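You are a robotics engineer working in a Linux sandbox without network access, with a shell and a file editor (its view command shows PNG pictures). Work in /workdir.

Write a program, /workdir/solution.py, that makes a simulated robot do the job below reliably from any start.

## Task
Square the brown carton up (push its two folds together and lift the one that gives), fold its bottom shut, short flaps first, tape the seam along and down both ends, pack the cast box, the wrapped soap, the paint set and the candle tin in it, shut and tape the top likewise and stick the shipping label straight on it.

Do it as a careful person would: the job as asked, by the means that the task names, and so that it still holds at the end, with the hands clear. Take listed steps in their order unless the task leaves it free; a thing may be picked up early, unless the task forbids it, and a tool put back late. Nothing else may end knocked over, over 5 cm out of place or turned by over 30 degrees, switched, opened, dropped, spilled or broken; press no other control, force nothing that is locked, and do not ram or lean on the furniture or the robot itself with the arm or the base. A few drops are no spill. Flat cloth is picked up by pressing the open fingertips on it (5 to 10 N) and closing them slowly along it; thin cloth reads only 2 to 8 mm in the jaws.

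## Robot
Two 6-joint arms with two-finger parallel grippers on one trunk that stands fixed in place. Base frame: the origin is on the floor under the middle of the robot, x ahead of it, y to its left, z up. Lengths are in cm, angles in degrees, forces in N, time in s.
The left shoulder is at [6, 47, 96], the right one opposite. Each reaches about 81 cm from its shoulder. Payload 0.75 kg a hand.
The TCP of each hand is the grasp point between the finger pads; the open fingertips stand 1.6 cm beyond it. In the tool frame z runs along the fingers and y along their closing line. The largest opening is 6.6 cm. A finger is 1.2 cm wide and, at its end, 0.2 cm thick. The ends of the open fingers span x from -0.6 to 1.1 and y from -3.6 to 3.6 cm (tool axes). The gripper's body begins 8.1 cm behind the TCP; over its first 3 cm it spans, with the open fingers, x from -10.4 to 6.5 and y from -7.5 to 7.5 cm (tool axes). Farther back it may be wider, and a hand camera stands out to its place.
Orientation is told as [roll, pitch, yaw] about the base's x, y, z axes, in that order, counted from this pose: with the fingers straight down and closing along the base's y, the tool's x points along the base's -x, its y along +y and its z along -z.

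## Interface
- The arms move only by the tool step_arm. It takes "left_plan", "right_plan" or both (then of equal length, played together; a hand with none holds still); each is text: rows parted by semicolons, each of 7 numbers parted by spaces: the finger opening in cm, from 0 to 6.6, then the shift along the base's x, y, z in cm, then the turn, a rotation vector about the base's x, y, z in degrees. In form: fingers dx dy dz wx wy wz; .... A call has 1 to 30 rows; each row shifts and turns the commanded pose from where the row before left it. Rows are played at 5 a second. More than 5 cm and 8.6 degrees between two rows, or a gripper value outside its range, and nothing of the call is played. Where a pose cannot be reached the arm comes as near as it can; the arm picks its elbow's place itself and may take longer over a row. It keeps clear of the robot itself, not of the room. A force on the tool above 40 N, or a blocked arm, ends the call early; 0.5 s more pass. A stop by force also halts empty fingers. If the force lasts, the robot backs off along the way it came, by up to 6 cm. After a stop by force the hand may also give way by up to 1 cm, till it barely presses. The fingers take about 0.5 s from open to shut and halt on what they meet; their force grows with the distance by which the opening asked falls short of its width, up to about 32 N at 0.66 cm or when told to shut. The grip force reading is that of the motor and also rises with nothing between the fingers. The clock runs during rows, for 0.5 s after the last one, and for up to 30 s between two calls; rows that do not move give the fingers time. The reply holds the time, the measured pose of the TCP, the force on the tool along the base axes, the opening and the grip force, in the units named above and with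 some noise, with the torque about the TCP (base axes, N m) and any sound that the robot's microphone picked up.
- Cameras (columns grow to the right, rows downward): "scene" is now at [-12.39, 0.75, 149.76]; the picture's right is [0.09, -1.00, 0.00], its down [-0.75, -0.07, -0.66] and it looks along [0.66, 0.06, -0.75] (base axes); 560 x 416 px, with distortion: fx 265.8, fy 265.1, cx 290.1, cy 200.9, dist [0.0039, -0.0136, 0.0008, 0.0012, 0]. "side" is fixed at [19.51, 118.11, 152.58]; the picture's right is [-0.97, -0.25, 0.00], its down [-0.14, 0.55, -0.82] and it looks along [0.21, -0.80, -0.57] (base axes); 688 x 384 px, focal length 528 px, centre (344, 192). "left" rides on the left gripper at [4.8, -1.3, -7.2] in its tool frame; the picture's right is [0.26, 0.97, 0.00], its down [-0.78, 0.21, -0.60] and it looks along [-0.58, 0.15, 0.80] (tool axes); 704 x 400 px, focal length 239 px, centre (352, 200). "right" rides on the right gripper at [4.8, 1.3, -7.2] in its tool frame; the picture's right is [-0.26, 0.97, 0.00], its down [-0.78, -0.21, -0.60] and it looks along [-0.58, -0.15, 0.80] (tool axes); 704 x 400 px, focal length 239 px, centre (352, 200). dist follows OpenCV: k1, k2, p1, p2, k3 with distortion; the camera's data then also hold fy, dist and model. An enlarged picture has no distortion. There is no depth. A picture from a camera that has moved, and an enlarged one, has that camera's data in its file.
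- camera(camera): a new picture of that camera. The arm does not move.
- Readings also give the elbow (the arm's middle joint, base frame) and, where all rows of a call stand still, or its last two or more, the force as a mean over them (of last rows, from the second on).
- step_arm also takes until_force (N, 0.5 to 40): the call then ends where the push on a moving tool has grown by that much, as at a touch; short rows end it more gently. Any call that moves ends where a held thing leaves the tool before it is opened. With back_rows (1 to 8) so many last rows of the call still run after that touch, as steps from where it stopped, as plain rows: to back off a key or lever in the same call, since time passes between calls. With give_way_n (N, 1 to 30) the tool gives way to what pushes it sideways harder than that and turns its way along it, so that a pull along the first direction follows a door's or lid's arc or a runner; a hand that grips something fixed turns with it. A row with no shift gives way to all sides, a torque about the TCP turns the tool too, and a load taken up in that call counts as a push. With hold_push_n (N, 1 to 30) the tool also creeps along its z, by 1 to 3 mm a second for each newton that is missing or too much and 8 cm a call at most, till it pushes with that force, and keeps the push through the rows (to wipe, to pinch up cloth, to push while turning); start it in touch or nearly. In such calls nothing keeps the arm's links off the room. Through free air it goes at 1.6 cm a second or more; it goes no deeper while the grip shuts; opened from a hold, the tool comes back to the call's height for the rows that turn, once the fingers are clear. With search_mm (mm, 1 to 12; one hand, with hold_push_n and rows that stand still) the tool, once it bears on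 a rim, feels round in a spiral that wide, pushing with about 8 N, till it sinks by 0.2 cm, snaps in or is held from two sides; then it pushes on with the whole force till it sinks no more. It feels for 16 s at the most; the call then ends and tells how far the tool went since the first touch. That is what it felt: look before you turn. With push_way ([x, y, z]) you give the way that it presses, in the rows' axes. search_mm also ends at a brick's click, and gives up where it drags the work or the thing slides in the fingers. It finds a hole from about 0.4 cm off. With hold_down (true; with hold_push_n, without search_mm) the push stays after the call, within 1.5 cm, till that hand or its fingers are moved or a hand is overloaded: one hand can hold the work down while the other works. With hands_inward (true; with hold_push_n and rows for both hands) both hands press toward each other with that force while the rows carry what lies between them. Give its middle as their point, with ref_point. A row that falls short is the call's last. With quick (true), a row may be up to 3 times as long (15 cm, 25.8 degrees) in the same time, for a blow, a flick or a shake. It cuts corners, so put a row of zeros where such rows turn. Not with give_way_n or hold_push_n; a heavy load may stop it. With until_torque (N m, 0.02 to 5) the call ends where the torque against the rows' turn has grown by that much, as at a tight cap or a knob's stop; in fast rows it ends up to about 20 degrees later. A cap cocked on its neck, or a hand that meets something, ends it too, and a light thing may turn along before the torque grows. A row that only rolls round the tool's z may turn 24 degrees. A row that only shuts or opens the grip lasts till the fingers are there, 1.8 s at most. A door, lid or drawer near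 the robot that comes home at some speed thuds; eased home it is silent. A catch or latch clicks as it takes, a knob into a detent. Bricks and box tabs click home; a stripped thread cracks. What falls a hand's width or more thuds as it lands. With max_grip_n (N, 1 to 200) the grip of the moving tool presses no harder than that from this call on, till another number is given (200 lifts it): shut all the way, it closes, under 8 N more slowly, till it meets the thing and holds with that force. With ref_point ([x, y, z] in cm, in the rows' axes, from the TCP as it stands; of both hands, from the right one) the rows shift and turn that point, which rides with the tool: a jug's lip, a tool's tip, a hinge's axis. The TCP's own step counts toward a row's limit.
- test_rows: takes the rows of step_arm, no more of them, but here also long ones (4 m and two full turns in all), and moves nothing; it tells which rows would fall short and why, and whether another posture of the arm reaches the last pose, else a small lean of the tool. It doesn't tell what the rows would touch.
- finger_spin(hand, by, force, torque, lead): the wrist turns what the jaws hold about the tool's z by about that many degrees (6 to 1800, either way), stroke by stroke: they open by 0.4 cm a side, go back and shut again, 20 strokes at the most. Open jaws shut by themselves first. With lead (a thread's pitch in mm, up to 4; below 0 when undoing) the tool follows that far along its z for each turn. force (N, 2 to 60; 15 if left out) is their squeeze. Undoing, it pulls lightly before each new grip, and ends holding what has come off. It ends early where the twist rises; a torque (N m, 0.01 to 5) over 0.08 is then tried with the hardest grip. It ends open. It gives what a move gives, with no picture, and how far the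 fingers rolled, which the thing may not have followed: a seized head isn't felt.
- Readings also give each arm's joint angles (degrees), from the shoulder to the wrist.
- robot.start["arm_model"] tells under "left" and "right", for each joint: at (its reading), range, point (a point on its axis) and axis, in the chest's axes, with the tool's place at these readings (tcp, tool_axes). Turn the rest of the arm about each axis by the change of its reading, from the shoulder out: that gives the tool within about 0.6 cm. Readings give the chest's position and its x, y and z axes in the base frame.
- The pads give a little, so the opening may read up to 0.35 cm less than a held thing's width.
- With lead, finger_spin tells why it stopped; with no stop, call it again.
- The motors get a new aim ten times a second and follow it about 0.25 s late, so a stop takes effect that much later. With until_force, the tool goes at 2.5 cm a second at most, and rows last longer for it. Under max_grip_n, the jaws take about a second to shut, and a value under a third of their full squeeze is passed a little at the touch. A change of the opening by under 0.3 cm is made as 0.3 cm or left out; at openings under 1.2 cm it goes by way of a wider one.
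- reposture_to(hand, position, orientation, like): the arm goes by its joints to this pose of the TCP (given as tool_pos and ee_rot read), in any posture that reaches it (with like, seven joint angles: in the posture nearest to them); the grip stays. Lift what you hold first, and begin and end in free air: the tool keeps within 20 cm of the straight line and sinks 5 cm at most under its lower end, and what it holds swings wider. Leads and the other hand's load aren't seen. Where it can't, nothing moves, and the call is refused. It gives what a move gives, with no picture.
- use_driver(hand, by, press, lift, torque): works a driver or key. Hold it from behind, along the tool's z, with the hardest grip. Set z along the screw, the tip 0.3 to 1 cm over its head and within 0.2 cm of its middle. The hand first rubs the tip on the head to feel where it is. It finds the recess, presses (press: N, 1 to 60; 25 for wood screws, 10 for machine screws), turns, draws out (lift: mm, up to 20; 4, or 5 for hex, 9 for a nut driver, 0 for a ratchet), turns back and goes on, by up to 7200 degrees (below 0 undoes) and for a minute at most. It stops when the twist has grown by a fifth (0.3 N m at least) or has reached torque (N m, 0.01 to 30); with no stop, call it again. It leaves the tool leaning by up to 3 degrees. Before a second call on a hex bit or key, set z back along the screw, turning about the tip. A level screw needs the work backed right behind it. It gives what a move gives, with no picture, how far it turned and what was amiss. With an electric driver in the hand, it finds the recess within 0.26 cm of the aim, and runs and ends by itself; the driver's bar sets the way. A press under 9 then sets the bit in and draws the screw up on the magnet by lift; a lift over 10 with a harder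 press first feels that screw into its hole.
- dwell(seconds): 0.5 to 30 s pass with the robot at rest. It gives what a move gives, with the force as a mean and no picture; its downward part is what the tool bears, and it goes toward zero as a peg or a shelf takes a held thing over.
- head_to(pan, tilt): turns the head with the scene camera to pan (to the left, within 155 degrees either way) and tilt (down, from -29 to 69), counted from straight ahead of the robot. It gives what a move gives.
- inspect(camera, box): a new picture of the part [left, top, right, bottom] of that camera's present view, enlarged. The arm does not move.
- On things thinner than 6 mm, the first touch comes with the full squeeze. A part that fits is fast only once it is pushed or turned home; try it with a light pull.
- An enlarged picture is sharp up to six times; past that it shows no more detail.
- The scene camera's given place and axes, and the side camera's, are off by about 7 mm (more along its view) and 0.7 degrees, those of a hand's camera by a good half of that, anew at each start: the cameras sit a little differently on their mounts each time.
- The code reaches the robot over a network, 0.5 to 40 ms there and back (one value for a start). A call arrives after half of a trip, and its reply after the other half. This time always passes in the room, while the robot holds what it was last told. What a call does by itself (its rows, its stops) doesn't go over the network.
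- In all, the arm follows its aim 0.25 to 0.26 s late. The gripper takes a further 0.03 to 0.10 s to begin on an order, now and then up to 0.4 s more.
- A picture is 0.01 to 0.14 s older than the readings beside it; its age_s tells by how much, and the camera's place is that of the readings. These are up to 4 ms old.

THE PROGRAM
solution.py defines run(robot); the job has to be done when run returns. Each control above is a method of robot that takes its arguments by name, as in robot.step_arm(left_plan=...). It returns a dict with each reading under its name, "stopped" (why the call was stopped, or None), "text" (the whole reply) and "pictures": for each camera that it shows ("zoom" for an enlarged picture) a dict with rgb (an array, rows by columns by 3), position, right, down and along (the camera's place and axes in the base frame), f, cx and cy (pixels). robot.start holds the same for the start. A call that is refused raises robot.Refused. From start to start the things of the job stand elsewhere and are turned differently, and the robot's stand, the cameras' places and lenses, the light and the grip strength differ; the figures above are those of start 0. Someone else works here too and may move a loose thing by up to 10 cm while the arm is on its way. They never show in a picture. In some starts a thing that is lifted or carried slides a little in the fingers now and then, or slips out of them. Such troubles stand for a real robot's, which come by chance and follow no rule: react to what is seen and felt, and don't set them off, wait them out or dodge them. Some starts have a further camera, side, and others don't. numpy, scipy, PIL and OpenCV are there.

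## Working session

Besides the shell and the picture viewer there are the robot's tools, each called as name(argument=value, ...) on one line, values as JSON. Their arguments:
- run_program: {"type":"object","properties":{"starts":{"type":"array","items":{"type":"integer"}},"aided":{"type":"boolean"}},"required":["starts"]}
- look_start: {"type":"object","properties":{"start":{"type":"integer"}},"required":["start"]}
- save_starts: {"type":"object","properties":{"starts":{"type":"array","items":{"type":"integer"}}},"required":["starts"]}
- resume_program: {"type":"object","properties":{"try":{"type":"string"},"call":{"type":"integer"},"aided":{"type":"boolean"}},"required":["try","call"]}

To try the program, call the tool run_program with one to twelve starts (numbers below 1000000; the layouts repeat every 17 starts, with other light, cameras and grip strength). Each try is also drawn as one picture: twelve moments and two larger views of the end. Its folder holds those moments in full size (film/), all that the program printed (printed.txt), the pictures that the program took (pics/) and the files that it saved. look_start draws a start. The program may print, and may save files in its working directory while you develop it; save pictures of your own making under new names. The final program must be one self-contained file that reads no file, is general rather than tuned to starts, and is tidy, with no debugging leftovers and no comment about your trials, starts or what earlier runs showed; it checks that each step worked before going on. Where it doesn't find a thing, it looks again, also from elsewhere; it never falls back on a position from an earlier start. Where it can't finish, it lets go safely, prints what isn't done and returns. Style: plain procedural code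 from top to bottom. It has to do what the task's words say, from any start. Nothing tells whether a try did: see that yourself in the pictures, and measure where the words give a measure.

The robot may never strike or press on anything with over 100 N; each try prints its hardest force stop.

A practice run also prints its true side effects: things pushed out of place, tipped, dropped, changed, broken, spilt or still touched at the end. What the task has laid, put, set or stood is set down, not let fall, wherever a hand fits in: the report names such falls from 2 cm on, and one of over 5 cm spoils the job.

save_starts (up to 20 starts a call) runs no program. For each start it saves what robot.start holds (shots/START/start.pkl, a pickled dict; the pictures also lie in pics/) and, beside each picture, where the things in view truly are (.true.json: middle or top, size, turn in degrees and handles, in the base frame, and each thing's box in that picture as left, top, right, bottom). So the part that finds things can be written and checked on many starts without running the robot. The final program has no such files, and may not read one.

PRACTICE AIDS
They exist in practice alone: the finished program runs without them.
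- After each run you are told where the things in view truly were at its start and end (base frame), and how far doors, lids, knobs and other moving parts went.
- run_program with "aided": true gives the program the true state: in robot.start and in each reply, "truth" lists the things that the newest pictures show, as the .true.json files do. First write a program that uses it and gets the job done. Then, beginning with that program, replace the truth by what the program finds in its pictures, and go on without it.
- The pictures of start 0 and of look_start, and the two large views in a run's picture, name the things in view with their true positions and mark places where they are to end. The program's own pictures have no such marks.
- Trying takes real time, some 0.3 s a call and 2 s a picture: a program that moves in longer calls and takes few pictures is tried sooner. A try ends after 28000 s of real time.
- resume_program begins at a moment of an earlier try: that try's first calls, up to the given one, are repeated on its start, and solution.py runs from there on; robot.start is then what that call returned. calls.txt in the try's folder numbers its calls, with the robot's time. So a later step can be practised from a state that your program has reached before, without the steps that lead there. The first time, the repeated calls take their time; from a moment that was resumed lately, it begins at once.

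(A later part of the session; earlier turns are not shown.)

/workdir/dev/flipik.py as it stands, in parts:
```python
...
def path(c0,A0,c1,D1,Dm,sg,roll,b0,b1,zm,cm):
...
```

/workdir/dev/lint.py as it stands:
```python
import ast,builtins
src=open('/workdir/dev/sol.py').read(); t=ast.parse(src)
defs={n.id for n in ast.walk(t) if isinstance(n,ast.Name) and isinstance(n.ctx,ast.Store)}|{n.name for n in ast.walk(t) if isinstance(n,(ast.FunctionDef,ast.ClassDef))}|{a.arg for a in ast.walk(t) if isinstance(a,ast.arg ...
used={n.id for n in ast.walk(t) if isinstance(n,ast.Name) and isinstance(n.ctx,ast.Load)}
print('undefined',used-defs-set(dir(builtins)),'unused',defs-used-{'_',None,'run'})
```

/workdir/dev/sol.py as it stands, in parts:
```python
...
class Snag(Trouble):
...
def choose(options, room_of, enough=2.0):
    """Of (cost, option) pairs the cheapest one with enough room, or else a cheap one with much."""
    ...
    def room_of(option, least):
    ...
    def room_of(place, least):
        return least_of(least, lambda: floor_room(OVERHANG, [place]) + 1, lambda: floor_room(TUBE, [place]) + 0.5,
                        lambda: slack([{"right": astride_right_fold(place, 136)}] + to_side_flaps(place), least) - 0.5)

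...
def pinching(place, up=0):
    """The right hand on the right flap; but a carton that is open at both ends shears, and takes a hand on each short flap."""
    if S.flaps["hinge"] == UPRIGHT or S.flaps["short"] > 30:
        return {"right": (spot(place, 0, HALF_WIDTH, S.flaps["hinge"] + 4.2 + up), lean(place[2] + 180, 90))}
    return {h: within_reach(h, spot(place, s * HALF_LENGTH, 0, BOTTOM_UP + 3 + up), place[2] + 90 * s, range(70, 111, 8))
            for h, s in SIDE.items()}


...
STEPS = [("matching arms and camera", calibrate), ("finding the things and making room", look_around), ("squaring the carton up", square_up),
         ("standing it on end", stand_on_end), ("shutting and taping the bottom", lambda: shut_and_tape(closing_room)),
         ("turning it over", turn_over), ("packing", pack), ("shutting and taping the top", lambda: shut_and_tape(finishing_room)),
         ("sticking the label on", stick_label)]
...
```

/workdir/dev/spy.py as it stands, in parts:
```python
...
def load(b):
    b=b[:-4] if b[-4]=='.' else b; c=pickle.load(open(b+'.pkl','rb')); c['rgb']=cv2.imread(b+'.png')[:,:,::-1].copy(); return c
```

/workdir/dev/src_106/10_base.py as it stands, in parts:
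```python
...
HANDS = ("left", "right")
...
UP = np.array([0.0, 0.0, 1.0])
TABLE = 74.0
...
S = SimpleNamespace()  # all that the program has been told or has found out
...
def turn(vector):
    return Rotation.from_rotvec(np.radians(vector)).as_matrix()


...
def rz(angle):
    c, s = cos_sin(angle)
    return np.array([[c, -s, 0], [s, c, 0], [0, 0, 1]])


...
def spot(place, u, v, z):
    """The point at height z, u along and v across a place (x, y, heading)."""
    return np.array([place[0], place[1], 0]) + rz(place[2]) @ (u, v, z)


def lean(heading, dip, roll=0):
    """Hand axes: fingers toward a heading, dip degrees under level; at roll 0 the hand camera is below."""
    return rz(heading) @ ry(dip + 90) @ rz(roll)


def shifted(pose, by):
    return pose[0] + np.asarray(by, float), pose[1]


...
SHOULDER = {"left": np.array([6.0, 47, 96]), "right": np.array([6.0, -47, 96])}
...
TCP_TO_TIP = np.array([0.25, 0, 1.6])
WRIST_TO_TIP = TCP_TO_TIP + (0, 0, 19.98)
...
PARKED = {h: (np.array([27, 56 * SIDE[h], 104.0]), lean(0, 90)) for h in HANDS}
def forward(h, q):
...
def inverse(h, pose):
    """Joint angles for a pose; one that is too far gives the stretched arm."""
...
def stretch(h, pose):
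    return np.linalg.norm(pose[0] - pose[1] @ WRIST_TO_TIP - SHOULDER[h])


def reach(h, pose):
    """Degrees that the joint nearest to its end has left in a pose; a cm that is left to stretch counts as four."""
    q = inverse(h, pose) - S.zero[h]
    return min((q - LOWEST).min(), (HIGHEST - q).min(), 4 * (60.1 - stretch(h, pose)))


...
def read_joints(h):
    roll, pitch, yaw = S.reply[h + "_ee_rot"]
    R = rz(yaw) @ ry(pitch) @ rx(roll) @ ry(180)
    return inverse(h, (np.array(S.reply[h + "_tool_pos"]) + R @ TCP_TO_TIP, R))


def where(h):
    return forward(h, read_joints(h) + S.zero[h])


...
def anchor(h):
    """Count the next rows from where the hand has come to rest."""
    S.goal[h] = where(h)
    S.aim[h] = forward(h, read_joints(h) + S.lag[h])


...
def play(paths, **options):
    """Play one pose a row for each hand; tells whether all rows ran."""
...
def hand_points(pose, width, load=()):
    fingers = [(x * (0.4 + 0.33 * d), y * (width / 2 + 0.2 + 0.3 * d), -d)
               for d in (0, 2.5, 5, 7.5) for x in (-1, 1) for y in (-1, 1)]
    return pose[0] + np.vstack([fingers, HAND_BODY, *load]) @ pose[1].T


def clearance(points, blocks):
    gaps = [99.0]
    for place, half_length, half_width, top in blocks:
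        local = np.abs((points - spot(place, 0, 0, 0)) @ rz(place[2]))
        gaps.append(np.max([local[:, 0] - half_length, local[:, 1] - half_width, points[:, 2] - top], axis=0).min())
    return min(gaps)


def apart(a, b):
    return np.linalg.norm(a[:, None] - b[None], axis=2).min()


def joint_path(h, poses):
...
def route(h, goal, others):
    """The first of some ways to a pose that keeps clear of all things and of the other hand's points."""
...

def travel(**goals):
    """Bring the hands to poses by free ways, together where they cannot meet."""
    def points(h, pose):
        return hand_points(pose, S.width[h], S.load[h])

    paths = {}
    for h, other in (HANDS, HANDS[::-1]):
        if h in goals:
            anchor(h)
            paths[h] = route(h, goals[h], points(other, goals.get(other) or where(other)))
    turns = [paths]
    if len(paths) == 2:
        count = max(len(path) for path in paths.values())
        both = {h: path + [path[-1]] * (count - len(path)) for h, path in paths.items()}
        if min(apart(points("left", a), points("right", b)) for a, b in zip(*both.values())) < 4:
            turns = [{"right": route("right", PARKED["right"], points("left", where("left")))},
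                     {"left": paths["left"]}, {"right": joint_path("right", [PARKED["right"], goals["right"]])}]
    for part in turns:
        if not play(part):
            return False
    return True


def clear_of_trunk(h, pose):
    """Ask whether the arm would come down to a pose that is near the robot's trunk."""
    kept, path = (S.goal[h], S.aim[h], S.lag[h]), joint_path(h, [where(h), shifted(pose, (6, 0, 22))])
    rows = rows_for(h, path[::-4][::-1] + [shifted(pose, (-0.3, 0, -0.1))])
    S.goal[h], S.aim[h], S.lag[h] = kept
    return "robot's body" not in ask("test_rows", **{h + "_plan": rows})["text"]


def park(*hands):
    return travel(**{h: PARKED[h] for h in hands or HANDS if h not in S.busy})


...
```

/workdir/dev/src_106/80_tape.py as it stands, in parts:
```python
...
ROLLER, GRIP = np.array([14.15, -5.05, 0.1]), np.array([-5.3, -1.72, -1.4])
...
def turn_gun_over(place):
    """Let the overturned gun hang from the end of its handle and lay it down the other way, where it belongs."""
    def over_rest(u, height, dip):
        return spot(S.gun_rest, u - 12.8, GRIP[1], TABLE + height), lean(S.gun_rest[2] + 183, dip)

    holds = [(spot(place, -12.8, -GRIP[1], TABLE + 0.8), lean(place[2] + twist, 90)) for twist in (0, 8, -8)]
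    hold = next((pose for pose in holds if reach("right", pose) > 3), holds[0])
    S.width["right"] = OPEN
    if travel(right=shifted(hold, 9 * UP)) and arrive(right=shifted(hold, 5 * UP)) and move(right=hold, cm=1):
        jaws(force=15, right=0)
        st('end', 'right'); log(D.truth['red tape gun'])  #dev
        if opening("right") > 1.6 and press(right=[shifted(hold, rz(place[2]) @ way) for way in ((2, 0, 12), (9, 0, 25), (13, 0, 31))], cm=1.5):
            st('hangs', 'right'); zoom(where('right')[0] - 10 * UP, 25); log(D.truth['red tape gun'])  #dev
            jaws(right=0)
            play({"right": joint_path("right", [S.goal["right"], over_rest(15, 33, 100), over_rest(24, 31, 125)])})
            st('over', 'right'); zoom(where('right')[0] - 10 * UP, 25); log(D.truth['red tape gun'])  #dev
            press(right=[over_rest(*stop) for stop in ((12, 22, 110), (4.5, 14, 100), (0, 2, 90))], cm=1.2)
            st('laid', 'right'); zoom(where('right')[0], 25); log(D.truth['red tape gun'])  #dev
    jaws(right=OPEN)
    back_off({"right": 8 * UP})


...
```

```bash
cd /workdir && python3 - <<'E'
p='dev/src/10_base.py'; s=open(p).read()
old=s[s.index('def travel(**goals):'):s.index('def clear_of_trunk')]
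new='''def free_ways(goals):
    """The hands' paths to their poses, turn by turn: together where they cannot meet."""
    def points(h, pose):
        return hand_points(pose, S.width[h], S.load[h])

    paths = {}
    for h, other in (HANDS, HANDS[::-1]):
        if h in goals:
            anchor(h)
            paths[h] = route(h, goals[h], points(other, goals.get(other) or where(other)))
    if len(paths) == 2:
        count = max(len(path) for path in paths.values())
        both = {h: path + [path[-1]] * (count - len(path)) for h, path in paths.items()}
        if min(apart(points("left", a), points("right", b)) for a, b in zip(*both.values())) < 4:
            return [{"right": route("right", PARKED["right"], points("left", where("left")))},
                    {"left": paths["left"]}, {"right": joint_path("right", [PARKED["right"], goals["right"]])}]
    return [paths]


def bend_arm(h):
    """Draw a straight arm in by its joints, as it follows no rows from there."""
    tip, R = forward(h, read_joints(h))
    inward = 0.05 * (SHOULDER[h] - tip + R @ WRIST_TO_TIP)
    ask("reposture_to", hand=h, position=(inward + S.reply[h + "_tool_pos"]).tolist(), orientation=list(S.reply[h + "_ee_rot"]),
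        like=np.insert(inverse(h, (tip + inward, R)), 2, 0).tolist())
    S.lag[h] = np.zeros(6)
    anchor(h)


def travel(**goals):
    """Bring the hands to poses by free ways; tells whether they got there."""
    for _ in range(3):
        if all(play(part) for part in free_ways(goals)):
            return True
        straight = [h for h in goals if stretch(h, where(h)) > 59.7 and np.linalg.norm(where(h)[0] - goals[h][0]) > 6]
        if not straight:
            break
        for h in straight:
            bend_arm(h)
    return False


'''
open(p,'w').write(s.replace(old,new))
p='dev/src/80_tape.py'; s=open(p).read()
old=s[s.index('    holds = [(spot(place, -12.8'):s.index('    if travel(right=shifted(hold, 9 * UP)) and arrive')]
new='''    def room_of(pose, _):
        return min(reach("right", pose) / 3, clearance(hand_points(pose, 5), [S.blocks["carton"]]))

    hold = choose([(0.01 * abs(twist) + 0.02 * abs(roll), (spot(place, -12.8, -GRIP[1], TABLE + 0.8 + 0.04 * abs(roll)),
                                                           turn(rz(place[2]) @ (roll, 0, 0)) @ lean(place[2] + twist, 90)))
                   for twist in (0, 8, -8) for roll in (0, 12, -12, 24, -24, 36, -36)], room_of, 1.0)[0]
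    S.width["right"] = 5.5
'''
s=s.replace(old,new)
open(p,'w').write(s)
E
cat > dev/x391.py <<'E'
_ask=ask
def ask(control,**a):
    r=_ask(control,**a)
    if control in('step_arm','reposture_to'):
        log(control,r['stopped'],[l[:200] for l in r['text'].splitlines() if 'out of reach' in l or 'joint angles' in l],a if control!='step_arm' else '')
    return r
def test():
    ask('dwell',seconds=0.5); log({k:v for k,v in S.reply.items() if 'joint angles' in k or 'tool_pos' in k})
    for h in HANDS: S.lag[h]=np.zeros(6); anchor(h); log(h,stretch(h,where(h)))
    log('park',park())
    log('travel',travel(**pinching(S.carton,6.5)),[where(h)[0] for h in HANDS])
STEPS[4]=('test',test)
E
./build 107_start391 4 -u 4 -x dev/x391.py
```

```text
try 107_start391 call 76
```

resume_program(try="106_start391", call=74, aided=true)

```text
start 391: the program ran to its end; ended at 173 s after 10 calls; force stops 0; side effects: none; picture: runs/108_start391/film.png
truly, at the start (base frame, cm): brown carton middle [42.9, 10.0, 74.2], turned -78.0 degrees; cast box middle [39.6, 32.8, 75.5], turned -108.0 degrees; brown carton inside top [38.8, 9.1, 81.8], turned -78.0 degrees; wrapped soap middle [47.6, 32.6, 75.3], turned -90.0 degrees; paint set middle [39.3, -26.5, 75.6], turned -86.0 degrees; candle tin middle [38.5, 43.7, 75.8], turned -109.0 degrees; shipping label middle [62.8, 43.6, 81.5], turned -102.0 degrees; brown carton back bottom flap middle [37.5, -6.5, 75.1], turned to 0.0 degrees (shut 90.0, open 0.0); brown carton front bottom flap middle [34.4, 8.2, 74.2], turned to 0.0 degrees (shut 90.0, open 0.0); brown carton left bottom flap middle [34.1, 11.7, 74.8], turned to 0.0 degrees (shut 90.0, open 0.0); brown carton back wall middle [45.9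, -4.7, 75.1], turned to 178.0 degrees (shut 90.0, open 0.0); brown carton left wall middle [42.2, 13.4, 74.8], turned to 2.0 degrees (shut 90.0, open 0.0); brown carton back top flap middle [54.4, -3.0, 75.1], turned to 0.0 degrees (shut 90.0, open 0.0); brown carton front top flap middle [51.3, 11.7, 74.2], turned to 0.0 degrees (shut 90.0, open 0.0); brown carton left top flap middle [50.3, 15.1, 74.8], turned to 0.0 degrees (shut 90.0, open 0.0); label feeder middle [65.3, 43.1, 77.7], turned -102.0 degrees
truly, at the end (base frame, cm): brown carton middle [39.1, -0.1, 86.4], turned -88.0 degrees; cast box middle [39.6, 32.8, 75.5], turned -108.0 degrees; brown carton inside top [46.8, 0.1, 90.6], turned -88.0 degrees; wrapped soap middle [47.6, 32.6, 75.3], turned -90.0 degrees; paint set middle [39.3, -26.5, 75.6], turned -86.0 degrees; candle tin middle [38.5, 43.7, 75.8], turned -109.0 degrees; shipping label middle [62.8, 43.6, 81.5], turned -102.0 degrees; brown carton left bottom flap middle [46.4, 11.3, 94.6], turned to -0.2 degrees (shut 90.0, open 0.0); brown carton right bottom flap middle [47.2, -11.0, 94.6], turned to 0.2 degrees (shut 90.0, open 0.0); brown carton front bottom flap middle [39.2, -0.1, 95.0], turned to 1.0 degrees (shut 90.0, open 0.0); brown carton left wall middle [46.4, 11.3, 86.4], turned to 90.0 degrees (shut 90.0, open 0.0); brown carton back bottom flap middle [54.5, 0.4, 95.0], turned to -0.3 degrees (shut 90.0, open 0.0); brown carton right wall middle [47.2, -11.0, 86.4], turned to 90.0 degrees (shut 90.0, open 0.0); brown carton back wall middle [54.5, 0.4, 86.4], turned to 90.0 degrees (shut 90.0, open 0.0); brown carton left top flap middle [46.4, 11.3, 78.2], turned to -0.0 degrees (shut 90.0, open 0.0); brown carton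 right top flap middle [47.2, -11.0, 78.2], turned to 0.6 degrees (shut 90.0, open 0.0)
truly, parts that move: brown carton back bottom flap turns from 90 (shut) to 0 (open) degrees: 0 at the start, -0.3 to 0 on the way, -0.3 at the end; brown carton front bottom flap turns from 90 (shut) to 0 (open) degrees: 0 at the start, 0 to 1.1 on the way, 1 at the end; brown carton left bottom flap turns from 90 (shut) to 0 (open) degrees: 0 at the start, -0.5 to 2.7 on the way, -0.2 at the end; brown carton back wall turns from 90 (shut) to 0 (open) degrees: 178 at the start, 45 to 178 on the way, 90 at the end; brown carton left wall turns from 90 (shut) to 0 (open) degrees: 2 at the start, 2 to 135 on the way, 90 at the end; brown carton back top flap turns from 90 (shut) to 0 (open) degrees: 0 at the start, -0.1 to 0.5 on the way, 0.5 at the end; brown carton front top flap turns from 90 (shut) to 0 (open) degrees: 0 at the start, 0 to 13.3 on the way, 0.8 at the end; brown carton left top flap turns from 90 (shut) to 0 (open) degrees: 0 at the start, 0 to 0 on the way, -0 at the end
```

```bash
cd /workdir; d=$(ls -d runs/108*); echo $d; cut -c1-600 $d/log.txt | tail -20; cat $d/printed.txt | tail -10
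```

```text
runs/108_start391
 76 == 4 test  t=149 wall=0
 77 {'left_tool_pos': [27.55, 56.63, 105.48], 'left_joint angles': [-21.8, -24.0, 0.0, 114.8, -2.7, 88.3, -24.4], 'right_tool_pos': [55.52, -46.87, 113.77], 'right_joint angles': [1.1, 45.3, 0.0, 1.1, -2.9, 127.0, -1.3]}
 77 left 37.338321357947166
 77 right 60.33006469975785
 78   ! <genexpr>  ['right hand out of reach, approached as far as the arm can: row 1 (row 1: joint 3, 5 at its end (1 is at the shoulder); short by 2.6 cm and 0.0 degrees']
 78 step_arm None ['left_joint angles: [-21.4, -24.0, 0.0, 114.5, -3.1, 88.2, -24.1]', 'right_joint angles: [1.1, 45.3, 0.0, 1.1, -2.9, 127.0, -1.3]', 'right hand out of reach, approached as far as the arm can: row 1 (row 1: joint 3, 5 at its end (1 is at the shoulder); short by 2.6 cm and 0.0 degrees)'] 
 79 reposture_to None ['left_joint angles: [-21.4, -24.0, 0.0, 114.4, -3.1, 88.2, -24.1]', 'right_joint angles: [1.1, 45.5, 0.0, 1.9, -2.9, 126.7, -1.3]'] {'hand': 'right', 'position': [53.16086335711035, -46.913627689166425, 111.8805538388485], 'orientation': [-2.2, -6.7, 0.6], 'like': [1.0594543416995355, 21.511703922275068, 0.0, 49.051826573460204, -2.310483652842364, 102.74418336211174, -0.05328233809327932]}
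 80   ! <genexpr> row 12 (right hand): the arm was blocked; the commanded pose 
 80 step_arm stopped in row 12 (right hand): the arm was blocked; the commanded pose is now the measured one ['left_joint angles: [-21.5, -24.4, 0.0, 113.8, -3.1, 88.1, -24.0]', 'right_joint angles: [-19.6, 45.5, 0.0, 1.5, -2.9, 126.9, -22.1]'] 
 81 reposture_to None ['left_joint angles: [-21.6, -24.4, 0.0, 113.8, -3.1, 88.1, -24.0]', 'right_joint angles: [-19.5, 46.4, 0.0, 1.9, -2.9, 126.7, -22.0]'] {'hand': 'right', 'position': [50.28186085699065, -63.57518420140998, 111.5186028475094], 'orientation': [-4.3, -5.0, 0.8], 'like': [-19.551145992426765, 22.018666952139064, 0.0, 48.94046629334126, -2.3556861050479543, 102.85064342422052, -20.81151670009251]}
 82   ! <genexpr> row 12 (right hand): the arm was blocked; the commanded pose 
 82 step_arm stopped in row 12 (right hand): the arm was blocked; the commanded pose is now the measured one ['left_joint angles: [-21.7, -24.1, 0.0, 114.8, -3.1, 88.1, -24.2]', 'right_joint angles: [-19.6, 46.4, 0.0, 1.8, -2.9, 126.7, -22.0]'] 
 83 reposture_to None ['left_joint angles: [-21.7, -24.1, 0.0, 114.8, -3.1, 88.2, -24.2]', 'right_joint angles: [-19.6, 47.7, 0.0, 1.8, -2.9, 126.7, -22.0]'] {'hand': 'right', 'position': [50.551098001996955, -63.68431103131039, 110.6904839437524], 'orientation': [-4.0, -4.1, 0.7], 'like': [-19.54999240503006, 23.043899826555837, 0.0, 48.905603718942025, -2.3956161614666027, 102.81078242720011, -20.74491501063027]}
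 83 park False
 84   ! <genexpr> row 26 (right hand): the arm was blocked; the commanded pose 
 84 step_arm stopped in row 26 (right hand): the arm was blocked; the commanded pose is now the measured one ['left_joint angles: [44.0, 38.9, 0.0, 41.1, -4.9, 97.0, -137.6]', 'right_joint angles: [1.7, 49.7, 0.0, 2.6, -5.3, 126.2, -2.2]'] 
 85 reposture_to None ['left_joint angles: [44.0, 38.9, 0.0, 41.1, -4.9, 97.0, -137.6]', 'right_joint angles: [1.7, 50.5, 0.0, 1.9, -5.4, 126.7, -2.3]'] {'hand': 'right', 'position': [54.44847245283208, -47.02534087259078, 107.62002425026087], 'orientation': [-4.2, -1.5, 0.7], 'like': [1.71143484940953, 26.882520394382443, 0.0, 48.691044817555515, -4.336573517047172, 102.9649552933894, 0.039144559190090786]}
 86 step_arm None ['left_joint angles: [44.5, 38.7, 0.0, 41.0, -5.9, 97.2, -137.3]', 'right_joint angles: [49.2, 58.6, 0.0, 1.9, -16.8, 126.6, 40.0]'] 
 86 travel True [array([45.92, 11.17, 99.48]), array([ 43.05, -11.58, 100.51])]
 86 == END t=174 wall=23 lw=90 | (39.1,-0.1,86.4) -88 90
```

```bash
cd /workdir && python3 - <<'E'
p='dev/src/10_base.py'; s=open(p).read()
old=s[s.index('def bend_arm(h):'):s.index('def clear_of_trunk')]
new='''def bend_arm(h):
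    """An elbow that has gone past straight cannot draw the hand in: stretch it, lower the hand, and it bends the right way."""
    tip, R = where(h)
    out = tip - R @ WRIST_TO_TIP - SHOULDER[h]
    out /= np.linalg.norm(out)
    down = out * out[2] - UP
    for step in (1.5 * out, 1.5 * out, 2 * down + 0.3 * out, 2 * down - 0.5 * out, -2.5 * out):
        if S.reply[h + "_joint angles"][3] < 30:
            ask("step_arm", **{h + "_plan": "%.2f %.2f %.2f %.2f 0 0 0" % (S.width[h], *step)})
    S.lag[h] = np.zeros(6)
    anchor(h)


def travel(**goals):
    """Bring the hands to poses by free ways; tells whether they got there."""
    for _ in range(4):
        if all(play(part) for part in free_ways(goals)):
            return True
        stuck = [h for h in goals if S.reply[h + "_joint angles"][3] < 7]
        if not stuck:
            break
        for h in stuck:
            bend_arm(h)
    return False


'''
open(p,'w').write(s.replace(old,new))
E
./build 107_start391 4 -u 4 -x dev/x391.py
```

```text
try 107_start391 call 76
```

resume_program(try="106_start391", call=74, aided=true)

```text
start 391: the program ran to its end; ended at 173 s after 26 calls; force stops 0; side effects: none; picture: runs/109_start391/film.png
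truly, at the start (base frame, cm): brown carton middle [42.9, 10.0, 74.2], turned -78.0 degrees; cast box middle [39.6, 32.8, 75.5], turned -108.0 degrees; brown carton inside top [38.8, 9.1, 81.8], turned -78.0 degrees; wrapped soap middle [47.6, 32.6, 75.3], turned -90.0 degrees; paint set middle [39.3, -26.5, 75.6], turned -86.0 degrees; candle tin middle [38.5, 43.7, 75.8], turned -109.0 degrees; shipping label middle [62.8, 43.6, 81.5], turned -102.0 degrees; brown carton back bottom flap middle [37.5, -6.5, 75.1], turned to 0.0 degrees (shut 90.0, open 0.0); brown carton front bottom flap middle [34.4, 8.2, 74.2], turned to 0.0 degrees (shut 90.0, open 0.0); brown carton left bottom flap middle [34.1, 11.7, 74.8], turned to 0.0 degrees (shut 90.0, open 0.0); brown carton back wall middle [45.9, -4.7, 75.1], turned to 178.0 degrees (shut 90.0, open 0.0); brown carton left wall middle [42.2, 13.4, 74.8], turned to 2.0 degrees (shut 90.0, open 0.0); brown carton back top flap middle [54.4, -3.0, 75.1], turned to 0.0 degrees (shut 90.0, open 0.0); brown carton front top flap middle [51.3, 11.7, 74.2], turned to 0.0 degrees (shut 90.0, open 0.0); brown carton left top flap middle [50.3, 15.1, 74.8], turned to 0.0 degrees (shut 90.0, open 0.0); label feeder middle [65.3, 43.1, 77.7], turned -102.0 degrees
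truly, at the end (base frame, cm): brown carton middle [39.1, -0.1, 86.4], turned -88.0 degrees; cast box middle [39.6, 32.8, 75.5], turned -108.0 degrees; brown carton inside top [46.8, 0.1, 90.6], turned -88.0 degrees; wrapped soap middle [47.6, 32.6, 75.3], turned -90.0 degrees; paint set middle [39.3, -26.5, 75.6], turned -86.0 degrees; candle tin middle [38.5, 43.7, 75.8], turned -109.0 degrees; shipping label middle [62.8, 43.6, 81.5], turned -102.0 degrees; brown carton left bottom flap middle [46.4, 11.3, 94.6], turned to -0.2 degrees (shut 90.0, open 0.0); brown carton right bottom flap middle [47.2, -11.0, 94.6], turned to 0.2 degrees (shut 90.0, open 0.0); brown carton front bottom flap middle [39.2, -0.1, 95.0], turned to 1.0 degrees (shut 90.0, open 0.0); brown carton left wall middle [46.4, 11.3, 86.4], turned to 90.0 degrees (shut 90.0, open 0.0); brown carton back bottom flap middle [54.5, 0.4, 95.0], turned to -0.3 degrees (shut 90.0, open 0.0); brown carton right wall middle [47.2, -11.0, 86.4], turned to 90.0 degrees (shut 90.0, open 0.0); brown carton back wall middle [54.5, 0.4, 86.4], turned to 90.0 degrees (shut 90.0, open 0.0); brown carton left top flap middle [46.4, 11.3, 78.2], turned to -0.0 degrees (shut 90.0, open 0.0); brown carton right top flap middle [47.2, -11.0, 78.2], turned to 0.6 degrees (shut 90.0, open 0.0)
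truly, parts that move: brown carton back bottom flap turns from 90 (shut) to 0 (open) degrees: 0 at the start, -0.3 to 0 on the way, -0.3 at the end; brown carton front bottom flap turns from 90 (shut) to 0 (open) degrees: 0 at the start, 0 to 1 on the way, 1 at the end; brown carton left bottom flap turns from 90 (shut) to 0 (open) degrees: 0 at the start, -0.2 to 0 on the way, -0.2 at the end; brown carton back wall turns from 90 (shut) to 0 (open) degrees: 178 at the start, 90 to 178 on the way, 90 at the end; brown carton left wall turns from 90 (shut) to 0 (open) degrees: 2 at the start, 2 to 90 on the way, 90 at the end; brown carton back top flap turns from 90 (shut) to 0 (open) degrees: 0 at the start, 0 to 0 on the way, 0 at the end; brown carton front top flap turns from 90 (shut) to 0 (open) degrees: 0 at the start, 0 to 0.8 on the way, 0.8 at the end; brown carton left top flap turns from 90 (shut) to 0 (open) degrees: 0 at the start, 0 to 0 on the way, -0 at the end
```

```bash
cd /workdir; d=$(ls -d runs/109*); echo $d; grep -v "  ! " $d/log.txt | sed "s/'left_joint angles: \[[^]]*\]', //" | cut -c1-260 | tail -30; cat $d/printed.txt | tail -10
```

```text
runs/109_start391
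 77 left 37.338321357947166
 77 right 60.33006469975785
 78 step_arm None ['right_joint angles: [1.1, 45.3, 0.0, 1.1, -2.9, 127.0, -1.3]', 'right hand out of reach, approached as far as the arm can: row 1 (row 1: joint 3, 5 at its end (1 is at the shoulder); short by 2.6 cm and 0.0 degrees)'] 
 79 step_arm None ['right_joint angles: [1.1, 43.4, 0.0, 7.2, -2.9, 123.7, -1.3]', 'right hand out of reach, approached as far as the arm can: row 1 (row 1: the arm is stretched; short by 1.2 cm and 0.0 degrees)'] 
 80 step_arm None ['right_joint angles: [1.1, 43.4, 0.0, 7.3, -2.9, 123.6, -1.3]', 'right hand out of reach, approached as far as the arm can: row 1 (row 1: the arm is stretched; short by 1.6 cm and 0.0 degrees)'] 
 81 step_arm None ['right_joint angles: [1.1, 42.9, 0.0, 8.6, -2.8, 121.8, -1.2]'] 
 82 step_arm None ['right_joint angles: [1.0, 47.0, 0.0, 2.5, -2.8, 123.6, -1.2]'] 
 83 step_arm None ['right_joint angles: [1.1, 47.2, 0.0, 1.9, -2.8, 123.7, -1.2]', 'right hand out of reach, approached as far as the arm can: row 1 (row 1: joint 3 at its end (1 is at the shoulder); short by 2.4 cm and 0.0 degrees)'] 
 84 step_arm None ['right_joint angles: [0.5, 47.5, 0.0, 3.7, -2.8, 123.5, -1.5]', 'right hand out of reach, approached as far as the arm can: row 1 (row 1: joint 3, 5 at its end (1 is at the shoulder); short by 1.8 cm and 0.0 degrees)'] 
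 85 step_arm None ['right_joint angles: [0.5, 45.3, 0.0, 8.6, -2.8, 121.2, -1.5]', 'right hand out of reach, approached as far as the arm can: row 1 (row 1: the arm is stretched; short by 1.3 cm and 0.0 degrees)'] 
 86 step_arm None ['right_joint angles: [0.5, 45.2, 0.0, 8.6, -2.8, 121.2, -1.5]', 'right hand out of reach, approached as far as the arm can: row 1 (row 1: the arm is stretched; short by 1.3 cm and 0.0 degrees)'] 
 87 step_arm None ['right_joint angles: [0.5, 45.9, 0.0, 6.6, -2.8, 121.4, -1.6]', 'right hand out of reach, approached as far as the arm can: row 1 (row 1: joint 3 at its end (1 is at the shoulder); short by 1.0 cm and 0.0 degrees)'] 
 88 step_arm None ['right_joint angles: [0.5, 47.8, 0.0, 2.8, -2.8, 122.4, -1.6]', 'right hand out of reach, approached as far as the arm can: row 1 (row 1: joint 3 at its end (1 is at the shoulder); short by 0.9 cm and 0.0 degrees)'] 
 89 step_arm None ['right_joint angles: [0.5, 48.2, 0.0, 2.1, -2.8, 122.7, -1.6]', 'right hand out of reach, approached as far as the arm can: row 1 (row 1: joint 3 at its end (1 is at the shoulder); short by 2.5 cm and 0.0 degrees)'] 
 90 step_arm None ['right_joint angles: [-0.2, 48.4, 0.0, 1.9, -2.8, 123.9, -2.2]', 'right hand out of reach, approached as far as the arm can: row 1 (row 1: joint 3, 5 at its end (1 is at the shoulder); short by 1.7 cm and 0.0 degrees)'] 
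 91 step_arm None ['right_joint angles: [-0.2, 46.4, 0.0, 7.9, -2.8, 120.8, -2.2]', 'right hand out of reach, approached as far as the arm can: row 1 (row 1: the arm is stretched; short by 1.2 cm and 0.0 degrees)'] 
 92 step_arm None ['right_joint angles: [-0.2, 46.4, 0.0, 7.9, -2.8, 120.8, -2.2]', 'right hand out of reach, approached as far as the arm can: row 1 (row 1: the arm is stretched; short by 1.6 cm and 0.0 degrees)'] 
 93 step_arm None ['right_joint angles: [-0.2, 44.3, 0.0, 10.8, -2.7, 117.6, -2.1]'] 
 94 step_arm None ['right_joint angles: [-0.4, 50.3, 0.0, 2.2, -2.7, 120.6, -2.2]'] 
 95 step_arm None ['right_joint angles: [-0.4, 50.8, 0.0, 1.8, -2.7, 120.8, -2.2]', 'right hand out of reach, approached as far as the arm can: row 1 (row 1: joint 3 at its end (1 is at the shoulder); short by 2.7 cm and 0.0 degrees)'] 
 96 step_arm None ['right_joint angles: [-1.1, 51.2, 0.0, 3.2, -2.7, 120.8, -2.8]', 'right hand out of reach, approached as far as the arm can: row 1 (row 1: joint 3 at its end (1 is at the shoulder); short by 2.1 cm and 0.0 degrees)'] 
 97 step_arm None ['right_joint angles: [-1.1, 49.2, 0.0, 7.4, -2.7, 118.9, -2.8]', 'right hand out of reach, approached as far as the arm can: row 1 (row 1: the arm is stretched; short by 1.5 cm and 0.0 degrees)'] 
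 98 step_arm None ['right_joint angles: [-1.1, 49.2, 0.0, 7.6, -2.7, 118.9, -2.8]', 'right hand out of reach, approached as far as the arm can: row 1 (row 1: the arm is stretched; short by 1.5 cm and 0.0 degrees)'] 
 99 step_arm None ['right_joint angles: [-1.1, 47.5, 0.0, 10.7, -2.6, 116.8, -2.7]', 'right hand out of reach, approached as far as the arm can: row 1 (row 1: the arm is stretched; short by 0.9 cm and 0.0 degrees)'] 
100 step_arm None ['right_joint angles: [-1.1, 52.4, 0.0, 2.1, -2.6, 119.9, -2.8]'] 
101 step_arm None ['right_joint angles: [-1.2, 52.8, 0.0, 1.9, -2.6, 120.9, -2.8]'] 
101 park False
102 step_arm None ['right_joint angles: [49.3, 57.9, 0.0, 1.8, -19.4, 116.5, 39.0]'] 
102 travel True [array([46.13, 11.14, 99.43]), array([ 46.39,  -9.7 , 101.24])]
102 == END t=173 wall=24 lw=90 rw=90 | (39.1,-0.1,86.4) -88 90
```

```bash
cd /workdir && python3 - <<'E'
p='dev/src/10_base.py'; s=open(p).read()
old=s[s.index('def bend_arm(h):'):s.index('def travel(**goals)')]
new='''def bend_arm(h):
    """An elbow that has gone past straight cannot draw the hand in; stretched, it tips over as the hand pitches down."""
    for outward, degrees in ((1, -8), (1, -8), (0.3, 8), (0.1, 8), (-0.3, 8), (-2, 4)):
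        tip, R = where(h)
        out = tip - R @ WRIST_TO_TIP - SHOULDER[h]
        pitch = degrees * np.cross(UP, out) / np.hypot(*out[:2])
        step = outward * out / np.linalg.norm(out) + (turn(pitch) @ R - R) @ (WRIST_TO_TIP - TCP_TO_TIP)
        if S.reply[h + "_joint angles"][3] < 30:
            ask("step_arm", **{h + "_plan": " ".join("%.2f" % v for v in (S.width[h], *step, *pitch))})
    S.lag[h] = np.zeros(6)
    anchor(h)


'''
open(p,'w').write(s.replace(old,new))
E
./build 107_start391 4 -u 4 -x dev/x391.py
```

```text
try 107_start391 call 76
```

resume_program(try="106_start391", call=74, aided=true)

```text
start 391: the program ran to its end; ended at 163 s after 10 calls; force stops 0; side effects: none; picture: runs/110_start391/film.png
truly, at the start (base frame, cm): brown carton middle [42.9, 10.0, 74.2], turned -78.0 degrees; cast box middle [39.6, 32.8, 75.5], turned -108.0 degrees; brown carton inside top [38.8, 9.1, 81.8], turned -78.0 degrees; wrapped soap middle [47.6, 32.6, 75.3], turned -90.0 degrees; paint set middle [39.3, -26.5, 75.6], turned -86.0 degrees; candle tin middle [38.5, 43.7, 75.8], turned -109.0 degrees; shipping label middle [62.8, 43.6, 81.5], turned -102.0 degrees; brown carton back bottom flap middle [37.5, -6.5, 75.1], turned to 0.0 degrees (shut 90.0, open 0.0); brown carton front bottom flap middle [34.4, 8.2, 74.2], turned to 0.0 degrees (shut 90.0, open 0.0); brown carton left bottom flap middle [34.1, 11.7, 74.8], turned to 0.0 degrees (shut 90.0, open 0.0); brown carton back wall middle [45.9, -4.7, 75.1], turned to 178.0 degrees (shut 90.0, open 0.0); brown carton left wall middle [42.2, 13.4, 74.8], turned to 2.0 degrees (shut 90.0, open 0.0); brown carton back top flap middle [54.4, -3.0, 75.1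], turned to 0.0 degrees (shut 90.0, open 0.0); brown carton front top flap middle [51.3, 11.7, 74.2], turned to 0.0 degrees (shut 90.0, open 0.0); brown carton left top flap middle [50.3, 15.1, 74.8], turned to 0.0 degrees (shut 90.0, open 0.0); label feeder middle [65.3, 43.1, 77.7], turned -102.0 degrees
truly, at the end (base frame, cm): brown carton middle [39.1, -0.1, 86.4], turned -88.0 degrees; cast box middle [39.6, 32.8, 75.5], turned -108.0 degrees; brown carton inside top [46.8, 0.1, 90.6], turned -88.0 degrees; wrapped soap middle [47.6, 32.6, 75.3], turned -90.0 degrees; paint set middle [39.3, -26.5, 75.6], turned -86.0 degrees; candle tin middle [38.5, 43.7, 75.8], turned -109.0 degrees; shipping label middle [62.8, 43.6, 81.5], turned -102.0 degrees; brown carton right bottom flap middle [47.2, -11.0, 94.6], turned to 0.2 degrees (shut 90.0, open 0.0); brown carton left bottom flap middle [46.4, 11.3, 94.6], turned to -0.2 degrees (shut 90.0, open 0.0); brown carton front bottom flap middle [39.2, -0.1, 95.0], turned to 1.0 degrees (shut 90.0, open 0.0); brown carton right wall middle [47.2, -11.0, 86.4], turned to 90.0 degrees (shut 90.0, open 0.0); brown carton back bottom flap middle [54.5, 0.4, 95.0], turned to -0.3 degrees (shut 90.0, open 0.0); brown carton left wall middle [46.4, 11.3, 86.4], turned to 90.0 degrees (shut 90.0, open 0.0); brown carton back wall middle [54.5, 0.4, 86.4], turned to 90.0 degrees (shut 90.0, open 0.0); brown carton right top flap middle [47.2, -11.0, 78.2], turned to 0.6 degrees (shut 90.0, open 0.0); brown carton left top flap middle [46.4, 11.3, 78.2], turned to -0.0 degrees (shut 90.0, open 0.0)
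truly, parts that move: brown carton back bottom flap turns from 90 (shut) to 0 (open) degrees: 0 at the start, -0.3 to 0 on the way, -0.3 at the end; brown carton front bottom flap turns from 90 (shut) to 0 (open) degrees: 0 at the start, 0 to 1 on the way, 1 at the end; brown carton left bottom flap turns from 90 (shut) to 0 (open) degrees: 0 at the start, -0.2 to 0 on the way, -0.2 at the end; brown carton back wall turns from 90 (shut) to 0 (open) degrees: 178 at the start, 90 to 178 on the way, 90 at the end; brown carton left wall turns from 90 (shut) to 0 (open) degrees: 2 at the start, 2 to 90 on the way, 90 at the end; brown carton back top flap turns from 90 (shut) to 0 (open) degrees: 0 at the start, 0 to 0 on the way, 0 at the end; brown carton front top flap turns from 90 (shut) to 0 (open) degrees: 0 at the start, 0 to 0.8 on the way, 0.8 at the end; brown carton left top flap turns from 90 (shut) to 0 (open) degrees: 0 at the start, 0 to 0 on the way, -0 at the end
```

```bash
cd /workdir; d=$(ls -d runs/110*); echo $d; grep -v "  ! " $d/log.txt | sed "s/'left_joint angles: \[[^]]*\]', //;s/right hand out of reach, approached as far as the arm can//" | cut -c1-200 | tail -32; cat $d/printed.txt | tail -10
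```

```text
runs/110_start391
 76 == 4 test  t=149 wall=0
 77 {'left_tool_pos': [27.55, 56.63, 105.48], 'left_joint angles': [-21.8, -24.0, 0.0, 114.8, -2.7, 88.3, -24.4], 'right_tool_pos': [55.52, -46.87, 113.77], 'right_joint angles': [1.1, 45.3, 0.0, 1.1,
 77 left 37.338321357947166
 77 right 60.33006469975785
 78 step_arm None ['right_joint angles: [1.1, 45.3, 0.0, 1.1, -2.9, 127.0, -1.3]', ': row 1 (row 1: joint 3, 5 at its end (1 is at the shoulder); short by 2.6 cm and 0.0 degrees)'] 
 79 step_arm None ['right_joint angles: [1.1, 40.8, 0.0, 11.0, -2.8, 118.4, -1.2]', ': row 1 (row 1: the arm is stretched; short by 2.3 cm and 5.0 degrees)'] 
 80 step_arm None ['right_joint angles: [1.1, 40.8, 0.0, 10.7, -2.8, 118.7, -1.2]', ': row 1 (row 1: the arm is stretched; short by 3.7 cm and 7.0 degrees)'] 
 81 step_arm None ['right_joint angles: [1.1, 38.2, 0.0, 14.9, -2.7, 123.1, -1.1]'] 
 82 step_arm None ['right_joint angles: [1.1, 36.9, 0.0, 16.2, -2.7, 122.5, -1.1]', ': row 1 (row 1: joint 5 at its end (1 is at the shoulder); short by 2.6 cm and 8.0 degrees)'] 
 83 step_arm None ['right_joint angles: [1.1, 35.9, 0.0, 21.8, -2.7, 123.7, -1.1]', ': row 1 (row 1: joint 5 at its end (1 is at the shoulder); short by 0.9 cm and 3.0 degrees)'] 
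 84 step_arm None ['right_joint angles: [1.2, 25.6, 0.0, 41.0, -2.6, 120.1, -0.9]'] 
 85 step_arm None ['right_joint angles: [-23.4, -26.4, 0.0, 114.9, -1.3, 89.4, -24.0]'] 
 85 park True
 86 step_arm None ['right_joint angles: [48.1, 29.0, 0.0, 59.8, -17.1, 77.1, 46.8]'] 
 86 travel True [array([46.09, 11.35, 99.95]), array([ 46.79, -10.84,  99.62])]
 86 == END t=163 wall=12 lw=90 rw=90 | (39.1,-0.1,86.4) -88 90
```

```bash
cd /workdir && ./build final && python3 dev/lint.py; cp solution.py dev/final_111.py; rm -rf dev/src_111; cp -r dev/src dev/src_111; ls runs | grep -E "start4(3[6-9]|4[0-5])$"; cat > dev/o388.py <<'E'
import pickle,numpy as np
np.set_printoptions(precision=2,suppress=True,linewidth=200)
M={'__name__':'x'}; exec(open('solution.py').read(),M); S=M['S']
vars(S).update(pickle.load(open('runs/107_start391/ck/04.pkl','rb'))['S'])
M['note_carton']((34.5,-2.1,159),short=95,left=90,right=90); M['forget']('tape gun')
def travel(right):
    print(right[0],'axis',right[1][:,2],'reach %.0f'%M['reach']('right',right),len(M['route']('right',right,np.array([[0,99,99.]])))); raise KeyboardInterrupt
M['travel']=travel
for g in ((44,-19,-15),(44,-22,-15),(44,-35,-15),(44,-35,100)):
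    try: M['turn_gun_over'](np.array(g,float))
    except KeyboardInterrupt: pass
    except M['Trouble'] as e: print(g,e)
E
python3 dev/o388.py; diff dev/final_106.py solution.py | grep -c '^[<>]'; grep -n "#dev\|log(" solution.py | grep -v np.log
```

```text
final 2098 lines
undefined set() unused set()
[ 32.08 -14.03  85.24] axis [ 0.15  0.57 -0.81] reach 10 17
[ 32.08 -17.03  84.28] axis [ 0.05  0.2  -0.98] reach 30 15
[ 32.08 -30.03  83.8 ] axis [ 0. -0. -1.] reach 37 11
[ 44.53 -47.9   83.8 ] axis [-0.  0. -1.] reach 42 15
50
```

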